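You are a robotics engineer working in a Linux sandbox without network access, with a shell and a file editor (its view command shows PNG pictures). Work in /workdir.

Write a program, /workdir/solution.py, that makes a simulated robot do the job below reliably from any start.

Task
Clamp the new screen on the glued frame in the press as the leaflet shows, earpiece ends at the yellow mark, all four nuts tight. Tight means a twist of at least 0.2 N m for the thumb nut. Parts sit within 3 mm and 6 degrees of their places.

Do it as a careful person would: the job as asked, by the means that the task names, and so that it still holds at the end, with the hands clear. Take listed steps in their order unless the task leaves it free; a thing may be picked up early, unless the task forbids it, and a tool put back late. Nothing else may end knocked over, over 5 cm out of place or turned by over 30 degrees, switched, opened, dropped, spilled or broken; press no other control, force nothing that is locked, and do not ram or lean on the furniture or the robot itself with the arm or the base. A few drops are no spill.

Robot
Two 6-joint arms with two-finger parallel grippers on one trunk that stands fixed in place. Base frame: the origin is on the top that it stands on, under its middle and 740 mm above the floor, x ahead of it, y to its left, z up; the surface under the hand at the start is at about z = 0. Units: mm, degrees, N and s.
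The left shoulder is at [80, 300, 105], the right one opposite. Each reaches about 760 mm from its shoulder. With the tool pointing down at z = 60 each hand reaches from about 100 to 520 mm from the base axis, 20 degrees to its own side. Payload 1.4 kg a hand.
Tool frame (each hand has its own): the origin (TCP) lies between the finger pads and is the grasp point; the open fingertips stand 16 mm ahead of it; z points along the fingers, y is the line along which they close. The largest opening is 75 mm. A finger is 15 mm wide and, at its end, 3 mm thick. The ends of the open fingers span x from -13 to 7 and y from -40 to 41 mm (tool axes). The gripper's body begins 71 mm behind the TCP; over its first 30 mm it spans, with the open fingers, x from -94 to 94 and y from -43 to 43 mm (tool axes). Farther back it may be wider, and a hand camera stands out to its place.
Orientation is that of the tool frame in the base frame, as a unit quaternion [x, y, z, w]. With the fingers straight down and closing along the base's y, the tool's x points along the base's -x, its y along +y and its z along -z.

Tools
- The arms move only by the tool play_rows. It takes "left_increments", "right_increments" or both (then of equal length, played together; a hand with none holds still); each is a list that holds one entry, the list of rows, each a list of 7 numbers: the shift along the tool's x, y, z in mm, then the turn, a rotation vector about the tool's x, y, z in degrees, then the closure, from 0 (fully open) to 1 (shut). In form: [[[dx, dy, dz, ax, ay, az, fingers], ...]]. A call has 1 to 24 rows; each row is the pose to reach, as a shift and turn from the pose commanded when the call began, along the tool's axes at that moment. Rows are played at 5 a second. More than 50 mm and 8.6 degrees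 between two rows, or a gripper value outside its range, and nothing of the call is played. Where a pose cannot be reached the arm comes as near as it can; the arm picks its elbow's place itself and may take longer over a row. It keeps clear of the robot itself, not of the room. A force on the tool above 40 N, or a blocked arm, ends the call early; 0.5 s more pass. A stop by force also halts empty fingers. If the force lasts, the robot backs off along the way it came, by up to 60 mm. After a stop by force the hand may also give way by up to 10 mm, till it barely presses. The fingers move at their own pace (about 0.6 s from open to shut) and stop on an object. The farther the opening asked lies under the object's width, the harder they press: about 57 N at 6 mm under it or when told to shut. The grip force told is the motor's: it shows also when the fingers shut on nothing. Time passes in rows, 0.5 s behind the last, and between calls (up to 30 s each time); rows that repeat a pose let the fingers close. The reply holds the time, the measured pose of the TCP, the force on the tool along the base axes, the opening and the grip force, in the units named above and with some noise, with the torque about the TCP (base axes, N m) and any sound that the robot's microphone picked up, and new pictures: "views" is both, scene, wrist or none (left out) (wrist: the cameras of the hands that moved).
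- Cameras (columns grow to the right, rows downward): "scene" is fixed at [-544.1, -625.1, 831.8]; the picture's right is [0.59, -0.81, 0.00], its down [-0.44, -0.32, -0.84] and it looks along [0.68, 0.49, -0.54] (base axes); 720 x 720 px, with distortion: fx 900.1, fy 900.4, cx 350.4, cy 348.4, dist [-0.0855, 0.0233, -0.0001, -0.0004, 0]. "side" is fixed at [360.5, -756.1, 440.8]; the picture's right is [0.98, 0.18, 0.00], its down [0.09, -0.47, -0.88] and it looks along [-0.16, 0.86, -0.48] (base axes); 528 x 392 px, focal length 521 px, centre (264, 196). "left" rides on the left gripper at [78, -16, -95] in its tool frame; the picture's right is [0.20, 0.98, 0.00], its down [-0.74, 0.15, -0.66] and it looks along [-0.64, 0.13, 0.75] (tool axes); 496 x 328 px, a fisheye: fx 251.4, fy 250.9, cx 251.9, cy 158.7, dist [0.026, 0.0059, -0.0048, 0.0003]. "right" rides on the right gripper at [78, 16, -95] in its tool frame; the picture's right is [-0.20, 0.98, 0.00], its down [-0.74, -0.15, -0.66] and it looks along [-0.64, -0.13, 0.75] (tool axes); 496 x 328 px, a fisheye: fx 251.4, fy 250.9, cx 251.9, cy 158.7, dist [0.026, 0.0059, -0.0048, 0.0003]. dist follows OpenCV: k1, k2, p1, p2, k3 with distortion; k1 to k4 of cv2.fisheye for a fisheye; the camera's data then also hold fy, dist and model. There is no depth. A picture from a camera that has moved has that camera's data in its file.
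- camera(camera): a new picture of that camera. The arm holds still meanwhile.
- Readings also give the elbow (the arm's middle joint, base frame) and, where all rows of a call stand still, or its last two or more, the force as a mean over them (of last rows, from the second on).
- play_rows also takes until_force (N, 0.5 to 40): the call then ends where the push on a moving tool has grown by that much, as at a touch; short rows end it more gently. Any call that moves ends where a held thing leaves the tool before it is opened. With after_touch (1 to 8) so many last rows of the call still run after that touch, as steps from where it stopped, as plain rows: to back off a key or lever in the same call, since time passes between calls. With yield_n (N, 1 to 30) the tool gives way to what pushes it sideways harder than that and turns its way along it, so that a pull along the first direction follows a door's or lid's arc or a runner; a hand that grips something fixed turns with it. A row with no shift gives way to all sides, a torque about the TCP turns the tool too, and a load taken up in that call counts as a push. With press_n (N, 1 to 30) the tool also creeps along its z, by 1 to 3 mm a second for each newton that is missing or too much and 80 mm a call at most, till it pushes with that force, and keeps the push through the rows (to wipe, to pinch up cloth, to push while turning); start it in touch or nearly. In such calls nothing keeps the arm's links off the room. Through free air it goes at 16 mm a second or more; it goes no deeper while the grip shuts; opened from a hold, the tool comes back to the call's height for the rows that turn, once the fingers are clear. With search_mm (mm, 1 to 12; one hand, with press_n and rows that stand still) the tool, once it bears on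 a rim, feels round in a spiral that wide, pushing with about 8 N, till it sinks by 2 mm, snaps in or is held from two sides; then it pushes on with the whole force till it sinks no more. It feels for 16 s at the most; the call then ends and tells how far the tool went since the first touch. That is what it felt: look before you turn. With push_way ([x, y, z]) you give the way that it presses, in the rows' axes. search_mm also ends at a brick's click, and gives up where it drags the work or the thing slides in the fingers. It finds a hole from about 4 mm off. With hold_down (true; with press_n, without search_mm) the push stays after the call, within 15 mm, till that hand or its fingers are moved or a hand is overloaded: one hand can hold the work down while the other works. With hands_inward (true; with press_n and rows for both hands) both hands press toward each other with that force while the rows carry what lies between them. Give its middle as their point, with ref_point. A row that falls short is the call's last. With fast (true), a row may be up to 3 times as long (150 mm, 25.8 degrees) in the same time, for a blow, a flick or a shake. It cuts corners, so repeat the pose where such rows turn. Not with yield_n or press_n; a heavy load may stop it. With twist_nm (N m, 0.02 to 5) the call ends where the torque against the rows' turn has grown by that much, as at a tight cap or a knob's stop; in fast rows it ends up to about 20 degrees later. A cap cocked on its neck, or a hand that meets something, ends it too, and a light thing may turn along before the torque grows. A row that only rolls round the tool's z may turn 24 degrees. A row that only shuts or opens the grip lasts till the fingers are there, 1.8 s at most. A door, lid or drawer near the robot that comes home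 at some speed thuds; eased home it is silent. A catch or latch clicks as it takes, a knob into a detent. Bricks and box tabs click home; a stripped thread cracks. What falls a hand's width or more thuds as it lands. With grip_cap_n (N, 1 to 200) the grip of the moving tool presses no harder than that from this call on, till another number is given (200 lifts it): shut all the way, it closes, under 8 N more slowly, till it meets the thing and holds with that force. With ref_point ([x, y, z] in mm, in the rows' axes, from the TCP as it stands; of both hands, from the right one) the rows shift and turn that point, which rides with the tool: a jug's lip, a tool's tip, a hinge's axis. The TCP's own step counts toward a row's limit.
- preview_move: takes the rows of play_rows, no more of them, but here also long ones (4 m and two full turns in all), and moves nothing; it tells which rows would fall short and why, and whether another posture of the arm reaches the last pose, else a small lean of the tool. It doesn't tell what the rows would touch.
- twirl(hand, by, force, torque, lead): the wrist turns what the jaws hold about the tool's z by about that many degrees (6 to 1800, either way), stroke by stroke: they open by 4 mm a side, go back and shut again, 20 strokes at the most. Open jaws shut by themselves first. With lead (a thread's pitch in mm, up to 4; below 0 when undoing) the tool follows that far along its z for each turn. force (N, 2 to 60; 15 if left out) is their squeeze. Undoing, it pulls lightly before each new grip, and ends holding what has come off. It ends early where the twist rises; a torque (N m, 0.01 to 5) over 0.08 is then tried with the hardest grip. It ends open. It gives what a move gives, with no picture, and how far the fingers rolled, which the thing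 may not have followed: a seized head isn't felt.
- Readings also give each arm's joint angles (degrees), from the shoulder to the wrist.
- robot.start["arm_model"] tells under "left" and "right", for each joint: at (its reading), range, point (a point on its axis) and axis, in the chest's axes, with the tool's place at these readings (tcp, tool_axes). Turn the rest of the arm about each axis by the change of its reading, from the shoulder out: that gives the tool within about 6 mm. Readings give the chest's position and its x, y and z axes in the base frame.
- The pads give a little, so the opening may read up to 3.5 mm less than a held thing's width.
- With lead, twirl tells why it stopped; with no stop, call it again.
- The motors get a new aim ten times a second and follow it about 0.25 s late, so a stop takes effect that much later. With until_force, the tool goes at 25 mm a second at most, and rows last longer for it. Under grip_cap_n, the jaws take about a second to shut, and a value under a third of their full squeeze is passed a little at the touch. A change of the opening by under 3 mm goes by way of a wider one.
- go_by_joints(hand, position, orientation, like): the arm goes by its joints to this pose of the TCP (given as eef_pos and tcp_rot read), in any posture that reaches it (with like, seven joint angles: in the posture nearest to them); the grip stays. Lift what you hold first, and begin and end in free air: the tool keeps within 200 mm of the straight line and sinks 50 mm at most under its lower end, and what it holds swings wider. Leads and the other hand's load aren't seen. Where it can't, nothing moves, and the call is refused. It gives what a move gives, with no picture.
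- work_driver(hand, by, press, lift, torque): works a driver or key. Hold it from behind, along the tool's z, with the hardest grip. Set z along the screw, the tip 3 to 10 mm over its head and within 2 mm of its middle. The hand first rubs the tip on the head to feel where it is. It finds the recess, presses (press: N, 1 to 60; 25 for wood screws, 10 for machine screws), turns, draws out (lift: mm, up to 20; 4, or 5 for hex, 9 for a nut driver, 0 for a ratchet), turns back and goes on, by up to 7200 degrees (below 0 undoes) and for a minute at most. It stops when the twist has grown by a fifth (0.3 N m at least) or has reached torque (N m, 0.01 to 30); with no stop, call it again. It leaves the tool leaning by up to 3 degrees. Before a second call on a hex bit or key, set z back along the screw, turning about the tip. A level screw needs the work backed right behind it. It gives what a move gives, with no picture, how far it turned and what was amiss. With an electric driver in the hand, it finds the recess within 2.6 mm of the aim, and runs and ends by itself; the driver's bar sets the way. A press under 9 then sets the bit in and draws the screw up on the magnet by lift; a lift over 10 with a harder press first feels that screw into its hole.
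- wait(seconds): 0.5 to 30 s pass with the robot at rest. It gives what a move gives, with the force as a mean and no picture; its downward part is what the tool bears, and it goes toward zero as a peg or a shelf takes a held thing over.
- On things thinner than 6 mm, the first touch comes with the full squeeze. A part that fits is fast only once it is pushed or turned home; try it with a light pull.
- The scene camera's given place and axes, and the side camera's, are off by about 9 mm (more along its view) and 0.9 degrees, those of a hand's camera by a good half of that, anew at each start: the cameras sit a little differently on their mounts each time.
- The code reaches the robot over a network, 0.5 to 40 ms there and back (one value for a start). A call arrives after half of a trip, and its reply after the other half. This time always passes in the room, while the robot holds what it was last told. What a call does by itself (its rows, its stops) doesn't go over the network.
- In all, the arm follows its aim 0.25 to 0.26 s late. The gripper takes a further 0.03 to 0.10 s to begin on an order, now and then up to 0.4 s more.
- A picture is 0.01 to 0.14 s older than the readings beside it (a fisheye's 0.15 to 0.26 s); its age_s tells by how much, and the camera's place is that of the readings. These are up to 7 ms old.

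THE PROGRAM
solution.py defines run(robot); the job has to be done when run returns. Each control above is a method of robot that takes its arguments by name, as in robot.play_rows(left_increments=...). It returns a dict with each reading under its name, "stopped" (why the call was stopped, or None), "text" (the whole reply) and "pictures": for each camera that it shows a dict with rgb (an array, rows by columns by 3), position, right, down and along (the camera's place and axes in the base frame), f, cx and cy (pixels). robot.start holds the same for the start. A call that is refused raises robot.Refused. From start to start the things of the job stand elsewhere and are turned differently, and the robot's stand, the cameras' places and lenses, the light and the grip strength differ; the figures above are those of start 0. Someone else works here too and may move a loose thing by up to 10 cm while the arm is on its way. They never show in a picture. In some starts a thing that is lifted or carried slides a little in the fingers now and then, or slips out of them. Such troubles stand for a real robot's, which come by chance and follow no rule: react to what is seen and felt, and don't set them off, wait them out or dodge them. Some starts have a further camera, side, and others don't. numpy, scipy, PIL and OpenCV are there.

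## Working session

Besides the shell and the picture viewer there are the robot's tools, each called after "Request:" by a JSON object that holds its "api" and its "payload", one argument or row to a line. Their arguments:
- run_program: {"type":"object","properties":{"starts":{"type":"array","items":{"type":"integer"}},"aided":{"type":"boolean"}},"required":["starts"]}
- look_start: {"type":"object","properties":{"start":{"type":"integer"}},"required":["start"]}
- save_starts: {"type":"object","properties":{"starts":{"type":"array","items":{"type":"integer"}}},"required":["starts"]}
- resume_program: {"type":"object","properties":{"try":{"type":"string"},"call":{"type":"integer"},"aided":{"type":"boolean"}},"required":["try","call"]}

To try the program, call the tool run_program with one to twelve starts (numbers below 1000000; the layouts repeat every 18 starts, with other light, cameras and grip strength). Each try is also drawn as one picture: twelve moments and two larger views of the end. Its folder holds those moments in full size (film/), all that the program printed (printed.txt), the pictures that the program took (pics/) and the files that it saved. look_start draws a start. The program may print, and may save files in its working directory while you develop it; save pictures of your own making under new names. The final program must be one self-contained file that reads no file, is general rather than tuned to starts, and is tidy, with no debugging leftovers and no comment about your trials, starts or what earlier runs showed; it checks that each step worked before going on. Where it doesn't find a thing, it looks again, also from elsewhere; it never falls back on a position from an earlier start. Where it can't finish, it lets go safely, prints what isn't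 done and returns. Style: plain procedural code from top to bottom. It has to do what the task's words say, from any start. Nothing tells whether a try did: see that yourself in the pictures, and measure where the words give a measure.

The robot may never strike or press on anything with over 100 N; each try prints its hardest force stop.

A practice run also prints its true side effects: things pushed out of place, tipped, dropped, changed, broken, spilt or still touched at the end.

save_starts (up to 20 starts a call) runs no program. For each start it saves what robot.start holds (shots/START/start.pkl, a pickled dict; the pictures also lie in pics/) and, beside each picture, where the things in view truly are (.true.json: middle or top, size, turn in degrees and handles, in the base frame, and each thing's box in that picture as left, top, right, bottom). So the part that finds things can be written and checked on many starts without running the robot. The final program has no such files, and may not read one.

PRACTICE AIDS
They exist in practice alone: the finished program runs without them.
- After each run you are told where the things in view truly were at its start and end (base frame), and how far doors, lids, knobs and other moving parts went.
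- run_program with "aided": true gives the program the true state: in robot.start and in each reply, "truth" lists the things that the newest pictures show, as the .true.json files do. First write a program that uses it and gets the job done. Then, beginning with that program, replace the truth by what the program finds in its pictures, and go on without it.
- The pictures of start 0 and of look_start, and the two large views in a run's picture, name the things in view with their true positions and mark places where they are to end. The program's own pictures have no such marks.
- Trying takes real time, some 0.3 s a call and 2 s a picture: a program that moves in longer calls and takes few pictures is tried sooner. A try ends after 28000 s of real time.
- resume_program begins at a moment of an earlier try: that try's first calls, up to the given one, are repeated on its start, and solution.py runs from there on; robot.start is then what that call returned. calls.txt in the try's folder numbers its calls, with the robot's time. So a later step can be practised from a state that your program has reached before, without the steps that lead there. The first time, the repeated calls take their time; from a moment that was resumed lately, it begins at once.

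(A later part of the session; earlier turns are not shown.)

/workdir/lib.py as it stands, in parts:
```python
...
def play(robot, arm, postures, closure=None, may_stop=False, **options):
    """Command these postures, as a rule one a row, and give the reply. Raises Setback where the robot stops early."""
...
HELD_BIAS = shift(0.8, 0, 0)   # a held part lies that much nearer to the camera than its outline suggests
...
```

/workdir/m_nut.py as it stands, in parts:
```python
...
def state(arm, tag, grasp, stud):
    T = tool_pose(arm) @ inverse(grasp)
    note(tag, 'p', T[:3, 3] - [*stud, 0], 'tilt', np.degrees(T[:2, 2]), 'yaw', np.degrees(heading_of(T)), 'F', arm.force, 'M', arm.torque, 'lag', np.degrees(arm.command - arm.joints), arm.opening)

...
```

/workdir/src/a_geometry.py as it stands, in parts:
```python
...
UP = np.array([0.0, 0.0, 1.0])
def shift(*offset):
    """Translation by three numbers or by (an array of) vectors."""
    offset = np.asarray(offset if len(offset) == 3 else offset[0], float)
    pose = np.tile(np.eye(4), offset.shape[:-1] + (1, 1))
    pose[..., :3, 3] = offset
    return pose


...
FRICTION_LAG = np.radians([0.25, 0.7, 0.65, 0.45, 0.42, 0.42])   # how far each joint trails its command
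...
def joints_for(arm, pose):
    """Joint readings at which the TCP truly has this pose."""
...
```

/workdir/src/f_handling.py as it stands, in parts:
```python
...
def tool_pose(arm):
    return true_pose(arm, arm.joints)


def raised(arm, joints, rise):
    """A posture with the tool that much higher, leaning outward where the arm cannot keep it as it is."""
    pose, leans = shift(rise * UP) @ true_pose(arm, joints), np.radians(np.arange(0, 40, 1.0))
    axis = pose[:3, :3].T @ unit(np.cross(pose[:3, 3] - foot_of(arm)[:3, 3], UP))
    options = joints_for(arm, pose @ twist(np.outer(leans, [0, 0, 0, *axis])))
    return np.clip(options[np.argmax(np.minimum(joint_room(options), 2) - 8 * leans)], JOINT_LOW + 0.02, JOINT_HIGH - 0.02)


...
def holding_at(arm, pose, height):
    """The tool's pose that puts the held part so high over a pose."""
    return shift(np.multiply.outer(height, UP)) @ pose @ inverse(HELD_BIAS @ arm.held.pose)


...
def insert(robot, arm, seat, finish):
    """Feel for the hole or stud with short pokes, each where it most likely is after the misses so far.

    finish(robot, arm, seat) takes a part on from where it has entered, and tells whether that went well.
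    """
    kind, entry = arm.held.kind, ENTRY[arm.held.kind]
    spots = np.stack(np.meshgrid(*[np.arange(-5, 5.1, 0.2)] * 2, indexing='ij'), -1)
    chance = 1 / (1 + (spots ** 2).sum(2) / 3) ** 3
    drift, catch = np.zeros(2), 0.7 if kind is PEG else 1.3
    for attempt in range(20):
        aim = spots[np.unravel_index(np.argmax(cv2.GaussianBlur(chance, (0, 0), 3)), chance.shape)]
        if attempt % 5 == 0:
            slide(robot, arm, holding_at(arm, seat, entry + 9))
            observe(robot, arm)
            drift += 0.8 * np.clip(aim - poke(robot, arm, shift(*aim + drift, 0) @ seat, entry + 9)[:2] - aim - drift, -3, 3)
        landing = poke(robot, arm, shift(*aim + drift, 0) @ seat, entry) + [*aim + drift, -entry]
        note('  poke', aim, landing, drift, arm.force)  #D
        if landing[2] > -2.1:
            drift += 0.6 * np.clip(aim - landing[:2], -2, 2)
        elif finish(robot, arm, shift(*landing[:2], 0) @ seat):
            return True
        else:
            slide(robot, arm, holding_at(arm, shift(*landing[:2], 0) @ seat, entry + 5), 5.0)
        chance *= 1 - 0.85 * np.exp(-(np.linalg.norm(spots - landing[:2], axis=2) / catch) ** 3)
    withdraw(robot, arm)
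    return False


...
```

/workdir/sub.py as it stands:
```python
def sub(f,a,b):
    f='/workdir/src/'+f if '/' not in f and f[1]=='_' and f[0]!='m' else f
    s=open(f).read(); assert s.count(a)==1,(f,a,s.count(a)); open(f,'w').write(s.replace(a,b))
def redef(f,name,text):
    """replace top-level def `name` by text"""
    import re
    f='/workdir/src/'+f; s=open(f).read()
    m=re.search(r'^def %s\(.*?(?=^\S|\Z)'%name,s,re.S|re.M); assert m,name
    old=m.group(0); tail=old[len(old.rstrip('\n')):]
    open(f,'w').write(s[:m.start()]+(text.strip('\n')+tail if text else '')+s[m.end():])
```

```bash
    postures = np.vstack([between(arm, start, end, 49) for start, end in zip([arm.command, *postures], postures)])
    if closure is not None:
        arm.closure = closure
    for first in range(0, len(postures), 24):
        reply = take_readings(robot.play_rows(**rows_for(arm, postures[first:first + 24]), **options))
        arm.command = postures[first:first + 24][-1]
        log('play', h=arm.name, cmd=arm.command, q=arm.joints, F=arm.force, M=arm.torque, w=arm.opening, t=reply['t'], text=reply['text'], truth=reply.get('truth'), T=true_pose(arm, arm.joints))  #D
        if reply['stopped'] or 'out of reach' in reply['text']:
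            note('  stop:', reply['stopped'], [l[:170] for l in reply['text'].splitlines() if 'reach' in l or 'sound' in l or 'hear' in l])  #D
            arm.command = arm.joints
            with suppress(robot.Refused):
                restart_rows(robot, arm, arm.joints + arm.droop)
            if may_stop and reply['stopped']:
                break
            shun(arm, true_pose(arm, postures[-1]), 2)
            raise Setback(f"the {arm.name} arm did not get through: {reply['stopped'] or 'out of reach'}")
    return reply


def shun(arm, pose, price):
    """Make the planning avoid the posture that an arm has at this pose."""
    arm.shunned.append((joints_for(arm, pose), price))
''')
redef('f_handling.py','shun','')
sub('a_geometry.py','from itertools import product','from contextlib import suppress\nfrom itertools import product')
# planning
sub('e_planning.py','''def pose_costs(arm, poses, opening, maps):
    """How awkward it is for an arm to come straight down to each of these poses; infinite where it cannot."""''','''def pose_costs(arm, poses, opening, maps, rise):
    """How awkward it is for an arm to come straight down by rise to each of these poses; infinite where it cannot."""''')
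sub('e_planning.py',"joint_room(joints_for(arm, shift(HOVER * UP) @ poses)) + 2)","joint_room(joints_for(arm, shift(rise * UP) @ poses)) + 1)")
sub('e_planning.py',"pose_costs(arm, tools, open_width(part.kind), maps)","pose_costs(arm, tools, open_width(part.kind), maps, 20)")
sub('e_planning.py',"kind.width + 12, maps)","kind.width + 12, maps, 20)")
sub('e_planning.py','''def best_seat(arm, kind, grasp, maps):''','''def seat_costs(arm, kind, seats, grasp, maps):
    return pose_costs(arm, shift(1.5 * UP) @ seats @ grasp, kind.width + 7, maps, ENTRY[kind] + 16)


def best_seat(arm, kind, grasp, maps):''')
sub('e_planning.py',"pose_costs(arm, seats.reshape(-1, 4, 4) @ grasp, kind.width + 7, maps)","seat_costs(arm, kind, seats.reshape(-1, 4, 4), grasp, maps)")
sub('e_planning.py','''

def pinch(''','''ENTRY = {PEG: 10, PAD: 24, FRAME: 18, SCREEN: 13, PLATE: 9, BAR: 26, SPACER: 16, NUT: 7}   # way from first touch to seat
HELD_BIAS = shift(0.8, 0, 0)   # a held part lies that much nearer to the camera than its outline suggests


def pinch(''')
sub('e_planning.py','''def plan_move(part, arms):
    """Take a part straight to the press or, where that is awkward, first to a spare place. None if neither can be done."""
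    maps = obstacle_maps(part)
    direct = plan_direct(part, arms, maps)
    worth = 9 if part.kind is PEG else 3.5   # a peg that is set down may topple or roll
''','''def plan_move(part, arms):
    """Take a part straight to the press or, where that is awkward, first to a spare place. None if neither can be done."""
    maps = obstacle_maps(part)
    direct = plan_direct(part, arms, maps)
    worth = 10 if part.kind is PEG else 4   # a peg that is set down may topple or roll
''')
sub('d_parts.py','''    for part in TABLE.placed:
        if part is not without:''','''    for part in TABLE.placed:
        if part is not without:''')
E
cat > src/h_job.py <<'E'


# ---------------------------------------------------------------- the job

SURVEY = [(45, 0, 95, 80, 10, -50), (35, 5, 95, 75, 20, -65), (25, 10, 90, 75, 25, -60), (20, -5, 100, 70, 0, -55),
          (-5, 15, 85, 75, 30, -80), (-5, 0, 95, 75, 20, -90), (-20, -5, 100, 75, 5, -95), (-10, 5, 90, 65, 0, 20),
          (-40, 15, 75, 70, 0, 0), (-70, 5, 95, 80, -20, 70)]
READY = (10, 5, 90, 65, 0, 0)


def survey_postures(arm, round_number):
    """Where an arm looks from; each round a little differently."""
    change = np.array([7, 2, -4, 0, 8, 15]) * np.sin(round_number * np.array([2.0, 1.1, 1.1, 0, 4.0, 5.0]))
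    return [mirrored(arm, posture + change) for posture in SURVEY]


def prepare(robot):
    """Calibrate the hand cameras and the arms, and find the press, the leaflet and the parts."""
    take_readings(robot.start)
    views = []
    for arm in ARMS:
        restart_rows(robot, arm, mirrored(arm, READY))
        glide(robot, arm, backward(arm, shift(380, 400 * arm.side, 260) @ pointing(25 * arm.side, 60)))
        fingers = [look(robot, arm)]
        set_jaws(robot, arm, 25)
        arm.mount = calibrate_mount(arm, fingers + [look(robot, arm)]).pose
        for round_number in range(3):
            own = []
            for posture in survey_postures(arm, round_number):
                glide(robot, arm, posture, closure=0)
                own.append(look(robot, arm))
            glide(robot, arm, mirrored(arm, READY), mirrored(arm, PARKED))
            if calibrate_arm(arm, own):
                break
        else:
            raise Setback('the press is not to be seen')
        views += own
    find_leaflet(views)
    find_parts(views)


def next_kind():
    """The first kind of part, in the order of the leaflet, that is not all in the press; None if there is none."""
    return next((kind for kind in KINDS if free_goals(kind)), None)


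def survey(robot, round_number):
    """Look the whole table over again, and the press for parts that went in after all."""
    views, kind = [], next_kind()
    park(robot, ARMS)
    for arm in ARMS:
        for posture in survey_postures(arm, round_number):
            glide(robot, arm, posture, closure=0)
            views.append(observe(robot, arm))
            views[-1].heights = None
        glide(robot, arm, mirrored(arm, READY), mirrored(arm, PARKED))
    for goal in free_goals(kind) if kind else []:
        if sits_at(kind, goal, views_of(goal[:3, 3], views, 3)):
            TABLE.placed.append(Record(kind=kind, pose=goal, turns=0.0))
    find_parts(views)


def choose(parts):
    """The plan for the part to be moved next. One that lies on its side goes first, while it has the choice of places."""
    plans = [plan for plan in (plan_direct(part, ARMS, obstacle_maps(part)) for part in parts) if plan]
    first = cheapest(plan for plan in plans if abs(plan.pose[2, 2]) < 0.5 and plan.cost < 13) or cheapest(plans)
    return plan_move(first.part, ARMS) if first else cheapest(plan_move(part, ARMS) for part in parts)


def install(robot, kind):
    """Move one part of this kind a step nearer to its place: into the press, or to where it is easier to take."""
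    parts = [part for part in TABLE.loose if part.kind is kind]
    plan = choose(parts)
    if not plan:
        for part in parts:
            inspect(robot, part)
        plan = choose(parts)
    if not plan:
        TABLE.mistaken += parts
        raise Setback(f'no {kind.name} is within reach' if parts else f'no {kind.name} is to be seen')
    note(kind.name, plan.arm.name, plan.pose[:3, 3], plan.pose[2, 2], plan.direct, plan.cost)  #D
    plan = take(robot, plan)
    if plan:
        (place if plan.direct else set_down)(robot, plan.arm)


def free_hands(robot):
    """Lift the hands out of the work, set down what they still hold, and park them."""
    for arm in ARMS:
        if np.abs(arm.command - mirrored(arm, PARKED)).max() < 0.01:
            continue
        if not (arm.held and grips(arm, arm.held.kind)):
            arm.held = None
            set_jaws(robot, arm, arm.opening + 8)
        withdraw(robot, arm)
        if arm.held:
            observe(robot, arm)
            set_down(robot, arm)
        park(robot, [arm])


def assemble(robot):
    """Work through the leaflet; after each setback free the hands and look afresh. Tells whether all is done."""
    setbacks, upset, rounds = [], False, 0
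    for _ in range(120):
        checkpoint(robot)  #D
        kind = next_kind()
        try:
            if upset:
                free_hands(robot)
                if kind:
                    survey(robot, len(setbacks))
                upset = False
            elif kind:
                install(robot, kind)
            elif tighten(robot):
                return True
            else:
                rounds += 1
        except (Setback, robot.Refused) as problem:
            print(f'Setback: {problem}.')
            note('SETBACK', problem)  #D
            setbacks.append(len(TABLE.placed))
            upset = True
        if setbacks.count(len(TABLE.placed)) > 5 or rounds > 8:
            break
    return False
E
cat > src/z_main.py <<'E'


def run(robot):
    robot = Counted(robot); log('start', truth=robot.start.get('truth'))  #D
    try:
        if 'STATE' in globals(): restore(STATE); take_readings(robot.start); return assemble(robot)  #D
        prepare(robot)
    except (Setback, robot.Refused) as problem:
        print(f'Nothing is done: {problem}.')
        return
    done = assemble(robot)
    for _ in range(3):
        with suppress(Setback, robot.Refused):
            free_hands(robot)
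    missing = [f'{len(free_goals(kind))} x {kind.name}' for kind in KINDS if free_goals(kind)]
    if missing:
        print(f"Not in the press: {', '.join(missing)}.")
    print('The screen is clamped and all four nuts are tight.' if done else 'The nuts are not all tight.')
E
cat > src/y_debug.py <<'E'
def snapshot():  #D
    part = lambda p: p and (KINDS.index(p.kind), p.pose, {k: v for k, v in p.__dict__.items() if k in ('turns', 'origin')})  #D
    return dict(arms=[dict(a.__dict__, held=part(a.held), sights=list(a.sights), shunned=list(a.shunned)) for a in ARMS], leaflet=TABLE.leaflet, loose=[part(p) for p in TABLE.loose], placed=[part(p) for p in TABLE.placed])  #D
def restore(s):  #D
    part = lambda p: p and Record(kind=KINDS[p[0]], pose=next((g for g in KINDS[p[0]].goals if np.allclose(g, p[1], atol=2.1) and np.allclose(g[:3, :3], p[1][:3, :3])), p[1]), **(p[2] if len(p) > 2 else {}))  #D
    for a, d in zip(ARMS, s['arms']): a.__dict__.update(d); a.held = part(a.held); a.sights = list(a.sights)  #D
    TABLE.leaflet, TABLE.loose, TABLE.placed = s['leaflet'], [part(p) for p in s['loose']], [part(p) for p in s['placed']]  #D
class Counted:  #D
    def __init__(self, robot): self.robot, self.start, self.Refused, self.calls, self.t = robot, robot.start, robot.Refused, 0, 0  #D
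    def __getattr__(self, name):  #D
        def call(**k):  #D
            r = getattr(self.robot, name)(**k); self.calls += 1; self.t = r.get('t', self.t); return r  #D
        return call  #D
def checkpoint(robot):  #D
    pickle.dump(snapshot(), open(f'state_{robot.calls}.pkl', 'wb')); note('== call', robot.calls, 't', robot.t, time.strftime('%T'), 'cpu', round(time.process_time()))  #D
    if robot.t > globals().get('LIMIT', 1e9) or len(TABLE.placed) >= globals().get('MOST', 99): raise SystemExit  #D
E
cat > build.py <<'E'
import sys,glob,re,base64
# build.py                      -> lib.py
# build.py final                -> solution.py without #D lines
# build.py dev|m_x.py [state.pkl] [NAME=value ...] -> solution.py with debug lines
args=sys.argv[1:]; main=args[0] if args else None
lib=''.join(open(f).read() for f in sorted(glob.glob('src/[a-y]_*.py')))
open('lib.py','w').write(lib)
if main=='final':
    s=lib+open('src/z_main.py').read()
    open('solution.py','w').write(''.join(l for l in s.splitlines(True) if not l.rstrip().endswith('#D')))
elif main:
    st=''.join(f"\nSTATE=pickle.loads(__import__('base64').b64decode({base64.b64encode(open(f,'rb').read())!r}))\n" if f.endswith('.pkl') else f'\n{f}\n' for f in args[1:])
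    body=open('src/z_main.py' if main=='dev' else main).read()
    if main=='dev': body+='''
_run = run
def run(robot):
    import traceback
    try: _run(robot)
    except SystemExit: note('limit')
    except Exception: note(traceback.format_exc()); print(traceback.format_exc()[-300:])
'''
    open('solution.py','w').write(lib+st+body)
E
python3 build.py dev && python3 -m pyflakes solution.py 2>&1 | head; cat > t34.py <<'E'
from off import *
import sys
D=pickle.load(open('v/arms.pkl','rb')); R=pickle.load(open('v/found.pkl','rb'))
def tl(G): return round(np.degrees(np.arctan2(G[0,2]*np.sign(G[1,1]) if abs(G[1,1])>.5 else -G[1,2]*np.sign(G[0,1]),-G[2,2])))
for s,(arms,V,tr,O) in D.items():
    if len(sys.argv)>1 and str(s) not in sys.argv: continue
    lib.ARMS[:]=arms; [(setattr(a,"joints",mirrored(a,PARKED)),setattr(a,"command",mirrored(a,PARKED)),setattr(a,"shunned",[])) for a in arms]; TABLE.leaflet=R[s][0]; TABLE.loose=[Record(kind=KINDS[k],pose=T) for k,T,m in R[s][1]]; TABLE.placed=[]; o=[]; t0=time.time()
    for k in KINDS:
        while free_goals(k):
            parts=[p for p in TABLE.loose if p.kind is k]; pl=choose(parts); g=free_goals(k)[0]; p=pl.part if pl else parts[0]
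            if pl is None: o.append(f'{k.name[-5:]}:NONE{p.pose[:2,3].round().astype(int).tolist()}t{np.degrees(np.arccos(p.pose[2,2])):.0f}')
            else:
                o.append(f'{"" if pl.direct else "*"}{pl.arm.name[0]}{tl(pl.grasp)}/{pl.cost:.0f}'+('L' if abs(p.pose[2,2])<.5 else ''))
                if pl.direct: g=best_seat(pl.arm,k,pl.grasp,obstacle_maps(p))[1]
            TABLE.loose.remove(p); TABLE.placed.append(Record(kind=k,pose=g))
        o.append('|')
    for n in TABLE.placed[-4:]:
        a,G,s0,e0=plan_strokes(n); o.append(f'{a.name[0]}{tl(G)}:{np.degrees(s0-e0):.0f}')
    print(s,O[:2],' '.join(o),round(time.time()-t0))
E
(timeout 550 python3 t34.py 0 2 3 4 5 7 > /tmp/a.txt 2>&1 & timeout 550 python3 t34.py 9 10 12 14 15 17 > /tmp/b.txt 2>&1; wait; cat /tmp/a.txt /tmp/b.txt)
```

```text
python3.13: No module named pyflakes
0 [390. 100.] l7/1 l0/1 r14/1 l0/2 r21/2 r44/9 | l14/2 | l14/1 | l7/3 | r28/4 | l7/1 l7/1 | r21/1 r28/2 r35/3 r40/4 | l7/1 l7/1 l21/2 l35/3 | l15:224 l15:224 l8:232 l15:160 18
2 [390. 100.] r14/1 l14/1 r7/2 r21/2 r28/5 r44/9 | l14/2 | l14/2 | l7/3 | r28/4 | l7/1 l14/1 | r-43/8L l7/1 r35/3 pacer:NONE[222, -246]t90 | l7/1 l14/1 l28/2 l44/4 | l15:220 l15:220 l15:172 l22:144 22
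3 [340. 100.] l7/1 l0/1 l7/1 l21/2 r14/2 l35/3 | l14/2 | l14/1 | l7/3 | r21/3 | l7/1 l7/1 | r14/1 l14/1 l21/1 r28/2 | l7/1 l14/1 l0/1 r35/3 | l15:220 l8:236 l15:224 l8:228 17
4 [340. 150.] l7/1 l7/1 l7/1 l0/2 r28/2 *l-84/15L | l14/2 | l14/1 | l7/3 | r35/4 | l7/1 l7/1 | r-62/7L l7/1 l21/1 r35/5 | l7/1 l7/1 l7/1 b nut:NONE[95, 494]t45 | l15:224 l8:236 l15:224 l15:224 19
5 [390. 100.] l14/1 r14/1 l21/2 r28/3 r-10/3 l40/4 | l14/2 | l14/2 | l7/3 | l7/2 | l7/1 l28/3 | l70/7L l7/1 r35/3 l40/3 | l7/1 l21/1 l28/2 l28/3 | l15:224 l8:232 l15:172 l22:144 13
7 [390.  50.] r7/1 r7/2 r14/2 r28/2 r21/4 r44/6 | l14/2 | l14/2 | l7/4 | r21/3 | l7/1 l14/3 | l7/1 r14/1 l28/3 r-20/3 | r14/1 l21/1 l28/2 l40/4 | l15:224 l15:224 l8:232 l22:152 12
9 [390. 100.] l-43/5L l0/1 r14/1 l21/2 r21/2 r48/7 | l14/2 | l14/1 | l7/3 | r28/4 | l7/1 l7/3 | l7/1 l7/1 r35/3 r40/4 | l7/1 l21/1 l28/2 l40/4 | l15:224 l15:224 l8:232 l15:168 17
10 [390. -50.] r7/1 l7/1 r7/1 r7/2 l21/3 r28/3 | l21/2 | l21/2 | l21/4 | *r7/14 | l14/1 l35/3 | r7/1 r7/1 r14/1 r28/2 | r0/2 l14/2 l35/4 r21/6 | r15:224 l15:224 l29:144 r15:168 18
12 [390. 100.] l7/1 l0/1 r21/1 l21/2 l21/3 r35/5 | l14/2 | l14/1 | l7/3 | r35/5 | l7/1 l7/1 | l7/1 r21/1 r35/3 *l-46/9L | l7/1 l7/1 l14/1 l28/2 | l15:224 l15:224 l8:228 l15:160 22
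14 [340.  50.] r7/1 l7/1 r7/1 r7/2 l28/2 l48/5 | l14/2 | l14/1 | l7/3 | r28/5 | l7/1 r48/8 | l7/1 r7/1 r21/1 r28/3 | r7/1 r21/2 r28/2 r35/4 | r8:232 l8:232 l8:228 l15:220 15
15 [340. 100.] l7/1 r7/1 r7/2 l7/2 r14/2 l28/2 | l14/2 | l14/1 | l7/3 | r28/3 | l7/1 l7/1 | l7/1 l7/1 l14/1 l21/2 | l7/1 l0/1 l40/3 l35/7 | l15:224 l15:224 l15:224 l15:224 14
17 [340. -50.] r7/1 l7/1 r7/1 r7/1 r0/2 r-20/8 | l14/2 | l14/2 | l14/4 | r14/2 | l7/1 l28/2 | r0/1 r-10/1 r21/1 l21/2 | r7/1 r7/1 r7/1 r14/1 | r15:224 l15:224 r15:224 r8:232 12
```

```bash
cd /workdir && python3 - <<'E'
from sub import *
redef('f_handling.py','poke','''
def poke(robot, arm, seat, aim, height):
    """Lift the held part a little and bring it down again, with the joints' friction taken up beforehand.

    It is aimed at a point of that height, counted from the seat, and 6 mm beyond. Gives where it came to rest.
    """
    line = joints_for(arm, holding_at(arm, shift(*aim, height) @ seat, np.array([7, 3, 1.5, 0, -2, -4, -6])))
    lead = FRICTION_LAG * np.sign(line[-1] - line[0])
    rows = [raised(arm, arm.joints, 4) - lead, line[0] - 2 * lead, line[0] - lead, line + lead]
    play(robot, arm, np.vstack(rows) + arm.droop)
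    return (tool_pose(arm) @ HELD_BIAS @ arm.held.pose)[:3, 3] - seat[:3, 3]
''')
sub('f_handling.py',"""            drift += 0.8 * np.clip(aim - poke(robot, arm, shift(*aim + drift, 0) @ seat, entry + 9)[:2] - aim - drift, -3, 3)
        landing = poke(robot, arm, shift(*aim + drift, 0) @ seat, entry) + [*aim + drift, -entry]
""","""            drift += 0.8 * np.clip(aim - poke(robot, arm, seat, aim + drift, entry + 9)[:2], -3, 3)   # a rehearsal in the air
        landing = poke(robot, arm, seat, aim + drift, entry) - entry * UP
""")
E
python3 build.py dev LIMIT=420 && python3 -c "import solution"
```

```text
(no output)
```

Request:
{"api": "run_program", "payload": {
  "starts": [1,6,8,9,11,13,16,17],
  "aided": true
}}

```text
start 1: the program ran to its end; ended at 450 s after 283 calls; force stops 0; side effects: none; picture: runs/015_start1/film.png
truly, at the start (base frame, mm): bed pad middle [480.0, 305.0, 18.0], turned -90.0 degrees; glued frame middle [390.0, 305.0, 19.0], turned -90.0 degrees; new screen middle [300.0, 305.0, 17.0], turned -90.0 degrees; pressure plate middle [478.0, -115.0, 14.0], turned -90.0 degrees; stop peg middle [256.0, 16.0, 25.0], turned 66.0 degrees; stop peg middle [174.0, -46.0, 17.0], turned -38.0 degrees; stop peg middle [372.0, -271.0, 25.0], turned 37.0 degrees; stop peg middle [337.0, -349.0, 17.0], turned 22.0 degrees; stop peg middle [210.0, -219.0, 17.0], turned 74.0 degrees; stop peg middle [403.0, -354.0, 17.0], turned -125.0 degrees; clamp bar middle [390.0, 405.0, 13.0], turned -90.0 degrees; clamp bar middle [390.0, 455.0, 13.0], turned -90.0 degrees; nylon spacer middle [469.0, -204.0, 13.0], turned -42.0 degrees; nylon spacer middle [317.0, 222.0, 13.0], turned -2.0 degrees; nylon spacer middle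 [459.0, -315.0, 5.0], turned 16.0 degrees; nylon spacer middle [263.0, -221.0, 13.0], turned -151.0 degrees
truly, at the end (base frame, mm): bed pad middle [389.0, 99.0, 27.0], turned 90.0 degrees; glued frame middle [390.0, 305.0, 19.0], turned -90.0 degrees; new screen middle [300.0, 305.0, 17.0], turned -90.0 degrees; pressure plate middle [478.0, -115.0, 14.0], turned -90.0 degrees; stop peg middle [390.0, 169.0, 31.0], turned 93.0 degrees; stop peg middle [390.0, 31.0, 31.0], turned -55.0 degrees; stop peg middle [426.0, 152.0, 31.0], turned 47.0 degrees; stop peg middle [354.0, 48.0, 31.0], turned 166.0 degrees; stop peg middle [354.0, 152.0, 31.0], turned -169.0 degrees; stop peg middle [425.0, 48.0, 31.0], turned -87.0 degrees; clamp bar middle [390.0, 405.0, 13.0], turned -90.0 degrees; clamp bar middle [390.0, 455.0, 13.0], turned -90.0 degrees; nylon spacer middle [469.0, -204.0, 13.0], turned -42.0 degrees; nylon spacer middle [317.0, 222.0, 13.0], turned -2.0 degrees; nylon spacer middle [459.0, -315.0, 5.0], turned 16.0 degrees; nylon spacer middle [263.0, -221.0, 13.0], turned -151.0 degrees

start 6: the program ran to its end; ended at 452 s after 248 calls; force stops 0; side effects: none; picture: runs/015_start6/film.png
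truly, at the start (base frame, mm): bed pad middle [480.0, 305.0, 18.0], turned -90.0 degrees; glued frame middle [390.0, 305.0, 19.0], turned -90.0 degrees; new screen middle [300.0, 305.0, 17.0], turned -90.0 degrees; pressure plate middle [494.0, -269.0, 14.0], turned -44.0 degrees; stop peg middle [208.0, 143.0, 17.0], turned -170.0 degrees; stop peg middle [263.0, -6.0, 25.0], turned -9.0 degrees; stop peg middle [297.0, -343.0, 17.0], turned 43.0 degrees; stop peg middle [334.0, -356.0, 17.0], turned -109.0 degrees; stop peg middle [406.0, -362.0, 17.0], turned 143.0 degrees; stop peg middle [375.0, -191.0, 25.0], turned -166.0 degrees; clamp bar middle [390.0, 405.0, 13.0], turned -90.0 degrees; clamp bar middle [390.0, 455.0, 13.0], turned -90.0 degrees; nylon spacer middle [257.0, 94.0, 13.0], turned -83.0 degrees; nylon spacer middle [180.0, -15.0, 5.0], turned 159.0 degrees; nylon spacer middle [511.0, 0.0, 13.0], turned -76.0 degrees; nylon spacer middle [215.0, -231.0, 5.0], turned -131.0 degrees
truly, at the end (base frame, mm): bed pad middle [480.0, 305.0, 18.0], turned -90.0 degrees; glued frame middle [390.0, 305.0, 19.0], turned -90.0 degrees; new screen middle [300.0, 305.0, 17.0], turned -90.0 degrees; pressure plate middle [494.0, -269.0, 14.0], turned -44.0 degrees; stop peg middle [268.0, 134.0, 14.0], turned -97.0 degrees; stop peg middle [390.0, 168.0, 31.0], turned 62.0 degrees; stop peg middle [390.0, 31.0, 31.0], turned 100.0 degrees; stop peg middle [354.0, 48.0, 31.0], turned 29.0 degrees; stop peg middle [354.0, 152.0, 31.0], turned -175.0 degrees; stop peg middle [426.0, 48.0, 31.0], turned -126.0 degrees; clamp bar middle [390.0, 405.0, 13.0], turned -90.0 degrees; clamp bar middle [390.0, 455.0, 13.0], turned -90.0 degrees; nylon spacer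 middle [257.0, 94.0, 13.0], turned -83.0 degrees; nylon spacer middle [180.0, -15.0, 5.0], turned 159.0 degrees; nylon spacer middle [511.0, 0.0, 13.0], turned -75.0 degrees; nylon spacer middle [215.0, -231.0, 5.0], turned -131.0 degrees
Setback: the left arm did not get through: stopped in row 11 (left hand): the held thing left the tool; the commanded pose is now the measured one.

start 8: the program ran to its end; ended at 475 s after 267 calls; force stops 0; side effects: none; picture: runs/015_start8/film.png
truly, at the start (base frame, mm): bed pad middle [480.0, 305.0, 18.0], turned -90.0 degrees; glued frame middle [390.0, 305.0, 19.0], turned -90.0 degrees; new screen middle [300.0, 305.0, 17.0], turned -90.0 degrees; pressure plate middle [474.0, -106.0, 14.0], turned -100.0 degrees; stop peg middle [297.0, 192.0, 25.0], turned -145.0 degrees; stop peg middle [483.0, 27.0, 25.0], turned -146.0 degrees; stop peg middle [246.0, 114.0, 17.0], turned 23.0 degrees; stop peg middle [205.0, 107.0, 17.0], turned 16.0 degrees; stop peg middle [378.0, -78.0, 25.0], turned 1.0 degrees; stop peg middle [227.0, -309.0, 17.0], turned 165.0 degrees; clamp bar middle [390.0, 405.0, 13.0], turned -90.0 degrees; clamp bar middle [502.0, 457.0, 13.0], turned 75.0 degrees; nylon spacer middle [172.0, -216.0, 5.0], turned 37.0 degrees; nylon spacer middle [574.0, -180.0, 5.0], turned -50.0 degrees; nylon spacer middle [299.0, 79.0, 13.0], turned 158.0 degrees; nylon spacer middle [299.0, -3.0, 13.0], turned -176.0 degrees
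truly, at the end (base frame, mm): bed pad middle [480.0, 305.0, 18.0], turned -90.0 degrees; glued frame middle [390.0, 305.0, 19.0], turned -90.0 degrees; new screen middle [300.0, 305.0, 17.0], turned -90.0 degrees; pressure plate middle [474.0, -106.0, 14.0], turned -100.0 degrees; stop peg middle [355.0, 48.0, 31.0], turned -170.0 degrees; stop peg middle [426.0, 152.0, 31.0], turned -145.0 degrees; stop peg middle [390.0, 31.0, 31.0], turned -18.0 degrees; stop peg middle [390.0, 168.0, 31.0], turned 0.0 degrees; stop peg middle [355.0, 152.0, 31.0], turned -1.0 degrees; stop peg middle [227.0, -309.0, 17.0], turned 165.0 degrees; clamp bar middle [390.0, 405.0, 13.0], turned -90.0 degrees; clamp bar middle [502.0, 457.0, 13.0], turned 75.0 degrees; nylon spacer middle [172.0, -216.0, 5.0], turned 37.0 degrees; nylon spacer middle [574.0, -180.0, 5.0], turned -50.0 degrees; nylon spacer middle [299.0, 79.0, 13.0], turned 158.0 degrees; nylon spacer middle [299.0, -3.0, 13.0], turned -176.0 degrees
Setback: the stop peg is not where it was.
Setback: no stop peg is to be seen.

start 9: the program ran to its end; ended at 442 s after 245 calls; force stops 0; side effects: none; picture: runs/015_start9/film.png
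truly, at the start (base frame, mm): bed pad middle [480.0, 305.0, 18.0], turned -90.0 degrees; glued frame middle [390.0, 305.0, 19.0], turned -90.0 degrees; new screen middle [300.0, 305.0, 17.0], turned -90.0 degrees; pressure plate middle [478.0, -115.0, 14.0], turned -90.0 degrees; stop peg middle [239.0, 47.0, 8.0], turned 55.0 degrees; stop peg middle [499.0, 68.0, 25.0], turned 162.0 degrees; stop peg middle [191.0, 156.0, 17.0], turned 15.0 degrees; stop peg middle [605.0, -146.0, 17.0], turned 86.0 degrees; stop peg middle [189.0, -214.0, 17.0], turned 20.0 degrees; stop peg middle [210.0, -297.0, 17.0], turned 132.0 degrees; clamp bar middle [390.0, 405.0, 13.0], turned -90.0 degrees; clamp bar middle [323.0, 484.0, 12.0], turned -97.0 degrees; nylon spacer middle [197.0, 6.0, 5.0], turned -35.0 degrees; nylon spacer middle [189.0, -54.0, 5.0], turned -155.0 degrees; nylon spacer middle [530.0, -308.0, 5.0], turned -93.0 degrees; nylon spacer middle [501.0, -212.0, 13.0], turned -141.0 degrees
truly, at the end (base frame, mm): bed pad middle [480.0, 305.0, 18.0], turned -90.0 degrees; glued frame middle [390.0, 305.0, 19.0], turned -90.0 degrees; new screen middle [300.0, 305.0, 17.0], turned -90.0 degrees; pressure plate middle [478.0, -115.0, 14.0], turned -90.0 degrees; stop peg middle [293.0, 98.0, 14.0], turned 45.0 degrees; stop peg middle [425.0, 152.0, 31.0], turned 150.0 degrees; stop peg middle [390.0, 168.0, 31.0], turned 27.0 degrees; stop peg middle [426.0, 48.0, 31.0], turned 71.0 degrees; stop peg middle [390.0, 32.0, 31.0], turned 137.0 degrees; stop peg middle [354.0, 48.0, 31.0], turned -49.0 degrees; clamp bar middle [390.0, 405.0, 13.0], turned -90.0 degrees; clamp bar middle [323.0, 484.0, 12.0], turned -97.0 degrees; nylon spacer middle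 [197.0, 6.0, 5.0], turned -35.0 degrees; nylon spacer middle [189.0, -54.0, 5.0], turned -155.0 degrees; nylon spacer middle [530.0, -308.0, 5.0], turned -93.0 degrees; nylon spacer middle [501.0, -212.0, 13.0], turned -141.0 degrees

start 11: the program ran to its end; ended at 420 s after 234 calls; force stops 0; side effects: none; picture: runs/015_start11/film.png
truly, at the start (base frame, mm): bed pad middle [480.0, 205.0, 18.0], turned -90.0 degrees; glued frame middle [390.0, 205.0, 19.0], turned -90.0 degrees; new screen middle [300.0, 205.0, 17.0], turned -90.0 degrees; pressure plate middle [520.0, -302.0, 14.0], turned 134.0 degrees; stop peg middle [293.0, -226.0, 25.0], turned -79.0 degrees; stop peg middle [383.0, -461.0, 17.0], turned -120.0 degrees; stop peg middle [192.0, -371.0, 17.0], turned -50.0 degrees; stop peg middle [503.0, -180.0, 25.0], turned -25.0 degrees; stop peg middle [293.0, -315.0, 25.0], turned 15.0 degrees; stop peg middle [364.0, -355.0, 25.0], turned 167.0 degrees; clamp bar middle [199.0, 47.0, 5.0], turned 5.0 degrees; clamp bar middle [299.0, 367.0, 13.0], turned -109.0 degrees; nylon spacer middle [482.0, 14.0, 13.0], turned -56.0 degrees; nylon spacer middle [209.0, -81.0, 5.0], turned -98.0 degrees; nylon spacer middle [269.0, -271.0, 13.0], turned 24.0 degrees; nylon spacer middle [255.0, -408.0, 5.0], turned -20.0 degrees
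truly, at the end (base frame, mm): bed pad middle [480.0, 205.0, 18.0], turned -90.0 degrees; glued frame middle [390.0, 205.0, 19.0], turned -90.0 degrees; new screen middle [300.0, 205.0, 17.0], turned -90.0 degrees; pressure plate middle [520.0, -302.0, 14.0], turned 134.0 degrees; stop peg middle [355.0, -52.0, 31.0], turned 60.0 degrees; stop peg middle [426.0, -52.0, 31.0], turned -50.0 degrees; stop peg middle [354.0, 52.0, 31.0], turned 127.0 degrees; stop peg middle [426.0, 52.0, 31.0], turned -44.0 degrees; stop peg middle [390.0, -69.0, 31.0], turned 46.0 degrees; stop peg middle [390.0, 69.0, 31.0], turned -143.0 degrees; clamp bar middle [199.0, 47.0, 5.0], turned 5.0 degrees; clamp bar middle [299.0, 367.0, 13.0], turned -109.0 degrees; nylon spacer middle [482.0, 14.0, 13.0], turned -56.0 degrees; nylon spacer middle [209.0, -81.0, 5.0], turned -98.0 degrees; nylon spacer middle [269.0, -271.0, 13.0], turned 24.0 degrees; nylon spacer middle [255.0, -408.0, 5.0], turned -20.0 degrees
Setback: the stop peg does not sit in its place.

start 13: the program ran to its end; ended at 475 s after 268 calls; force stops 0; side effects: none; picture: runs/015_start13/film.png
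truly, at the start (base frame, mm): bed pad middle [480.0, 305.0, 18.0], turned -90.0 degrees; glued frame middle [390.0, 305.0, 19.0], turned -90.0 degrees; new screen middle [300.0, 305.0, 17.0], turned -90.0 degrees; pressure plate middle [478.0, -115.0, 14.0], turned -90.0 degrees; stop peg middle [122.0, -45.0, 17.0], turned -117.0 degrees; stop peg middle [190.0, 42.0, 17.0], turned 169.0 degrees; stop peg middle [514.0, 122.0, 25.0], turned 138.0 degrees; stop peg middle [420.0, -26.0, 26.0], turned 97.0 degrees; stop peg middle [311.0, -68.0, 25.0], turned 61.0 degrees; stop peg middle [206.0, -47.0, 17.0], turned 92.0 degrees; clamp bar middle [333.0, 408.0, 13.0], turned 101.0 degrees; clamp bar middle [390.0, 455.0, 13.0], turned -90.0 degrees; nylon spacer middle [511.0, -238.0, 13.0], turned -130.0 degrees; nylon spacer middle [369.0, -273.0, 13.0], turned -135.0 degrees; nylon spacer middle [470.0, -326.0, 5.0], turned -130.0 degrees; nylon spacer middle [257.0, -347.0, 5.0], turned -112.0 degrees
truly, at the end (base frame, mm): bed pad middle [480.0, 305.0, 18.0], turned -90.0 degrees; glued frame middle [390.0, 305.0, 19.0], turned -90.0 degrees; new screen middle [300.0, 305.0, 17.0], turned -90.0 degrees; pressure plate middle [478.0, -115.0, 14.0], turned -90.0 degrees; stop peg middle [390.0, 168.0, 31.0], turned -111.0 degrees; stop peg middle [355.0, 48.0, 31.0], turned 153.0 degrees; stop peg middle [354.0, 152.0, 31.0], turned 117.0 degrees; stop peg middle [452.0, -45.0, 14.0], turned 117.0 degrees; stop peg middle [426.0, 152.0, 31.0], turned 60.0 degrees; stop peg middle [390.0, 32.0, 31.0], turned 116.0 degrees; clamp bar middle [333.0, 408.0, 13.0], turned 100.0 degrees; clamp bar middle [390.0, 455.0, 13.0], turned -90.0 degrees; nylon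 spacer middle [511.0, -238.0, 13.0], turned -131.0 degrees; nylon spacer middle [369.0, -273.0, 13.0], turned -135.0 degrees; nylon spacer middle [470.0, -326.0, 5.0], turned -130.0 degrees; nylon spacer middle [257.0, -347.0, 5.0], turned -112.0 degrees
Setback: the stop peg is not where it was.
Setback: no stop peg is to be seen.

start 16: the program ran to its end; ended at 446 s after 268 calls; force stops 0; side effects: none; picture: runs/015_start16/film.png
truly, at the start (base frame, mm): bed pad middle [480.0, 155.0, 18.0], turned -90.0 degrees; glued frame middle [390.0, 155.0, 19.0], turned -90.0 degrees; new screen middle [300.0, 155.0, 17.0], turned -90.0 degrees; pressure plate middle [478.0, -265.0, 14.0], turned -90.0 degrees; stop peg middle [442.0, -504.0, 17.0], turned 158.0 degrees; stop peg middle [549.0, -339.0, 17.0], turned 55.0 degrees; stop peg middle [347.0, -209.0, 25.0], turned 0.0 degrees; stop peg middle [398.0, -437.0, 17.0], turned 80.0 degrees; stop peg middle [495.0, -159.0, 25.0], turned -39.0 degrees; stop peg middle [206.0, -325.0, 17.0], turned 112.0 degrees; clamp bar middle [390.0, 255.0, 13.0], turned -90.0 degrees; clamp bar middle [390.0, 305.0, 13.0], turned -90.0 degrees; nylon spacer middle [508.0, -98.0, 13.0], turned 0.0 degrees; nylon spacer middle [294.0, 60.0, 13.0], turned 130.0 degrees; nylon spacer middle [306.0, -465.0, 5.0], turned 90.0 degrees; nylon spacer middle [511.0, -412.0, 13.0], turned 5.0 degrees
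truly, at the end (base frame, mm): bed pad middle [389.0, -50.0, 27.0], turned -90.0 degrees; glued frame middle [389.0, -52.0, 34.0], turned -90.0 degrees; new screen middle [300.0, 155.0, 17.0], turned -90.0 degrees; pressure plate middle [478.0, -265.0, 14.0], turned -90.0 degrees; stop peg middle [425.0, -102.0, 31.0], turned -130.0 degrees; stop peg middle [426.0, 2.0, 31.0], turned 19.0 degrees; stop peg middle [390.0, 19.0, 31.0], turned 127.0 degrees; stop peg middle [390.0, -120.0, 32.0], turned 145.0 degrees; stop peg middle [354.0, 2.0, 31.0], turned 54.0 degrees; stop peg middle [354.0, -102.0, 31.0], turned -149.0 degrees; clamp bar middle [390.0, 255.0, 13.0], turned -90.0 degrees; clamp bar middle [390.0, 305.0, 13.0], turned -90.0 degrees; nylon spacer middle [508.0, -98.0, 13.0], turned 0.0 degrees; nylon spacer middle [294.0, 60.0, 13.0], turned 130.0 degrees; nylon spacer middle [306.0, -465.0, 5.0], turned 90.0 degrees; nylon spacer middle [511.0, -412.0, 13.0], turned 5.0 degrees

start 17: the program ran to its end; ended at 639 s after 808 calls; force stops 0; side effects: none; picture: runs/015_start17/film.png
truly, at the start (base frame, mm): bed pad middle [430.0, 155.0, 18.0], turned -90.0 degrees; glued frame middle [340.0, 155.0, 19.0], turned -90.0 degrees; new screen middle [250.0, 155.0, 17.0], turned -90.0 degrees; pressure plate middle [438.0, -345.0, 14.0], turned -134.0 degrees; stop peg middle [143.0, -10.0, 17.0], turned 120.0 degrees; stop peg middle [136.0, -323.0, 17.0], turned 120.0 degrees; stop peg middle [434.0, -175.0, 25.0], turned -47.0 degrees; stop peg middle [328.0, -485.0, 17.0], turned 73.0 degrees; stop peg middle [461.0, -249.0, 25.0], turned 112.0 degrees; stop peg middle [158.0, -382.0, 17.0], turned -154.0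 degrees; clamp bar middle [340.0, 255.0, 13.0], turned -90.0 degrees; clamp bar middle [340.0, 305.0, 13.0], turned -90.0 degrees; nylon spacer middle [247.0, -117.0, 13.0], turned 145.0 degrees; nylon spacer middle [458.0, 5.0, 13.0], turned -126.0 degrees; nylon spacer middle [526.0, -475.0, 5.0], turned -25.0 degrees; thumb nut middle [125.0, -116.0, 7.0], turned 35.0 degrees
truly, at the end (base frame, mm): bed pad middle [430.0, 155.0, 18.0], turned -90.0 degrees; glued frame middle [340.0, 155.0, 19.0], turned -90.0 degrees; new screen middle [250.0, 155.0, 17.0], turned -90.0 degrees; pressure plate middle [438.0, -345.0, 14.0], turned -134.0 degrees; stop peg middle [340.0, 18.0, 31.0], turned 71.0 degrees; stop peg middle [136.0, -323.0, 17.0], turned 120.0 degrees; stop peg middle [305.0, -102.0, 31.0], turned 90.0 degrees; stop peg middle [340.0, -118.0, 31.0], turned 101.0 degrees; stop peg middle [376.0, -102.0, 31.0], turned 56.0 degrees; stop peg middle [304.0, 2.0, 31.0], turned 7.0 degrees; clamp bar middle [340.0, 255.0, 13.0], turned -90.0 degrees; clamp bar middle [340.0, 305.0, 13.0], turned -90.0 degrees; nylon spacer middle [247.0, -117.0, 13.0], turned 145.0 degrees; nylon spacer middle [458.0, 5.0, 13.0], turned -126.0 degrees; nylon spacer middle [526.0, -475.0, 5.0], turned -25.0 degrees; nylon spacer middle [163.0, -231.0, 5.0], turned 34.0 degrees
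Not in the press: 1 x stop peg, 1 x bed pad, 1 x glued frame, 1 x new screen, 1 x pressure plate, 2 x clamp bar, 4 x spacer, 4 x thumb nut.
The nuts are not all tight.
```

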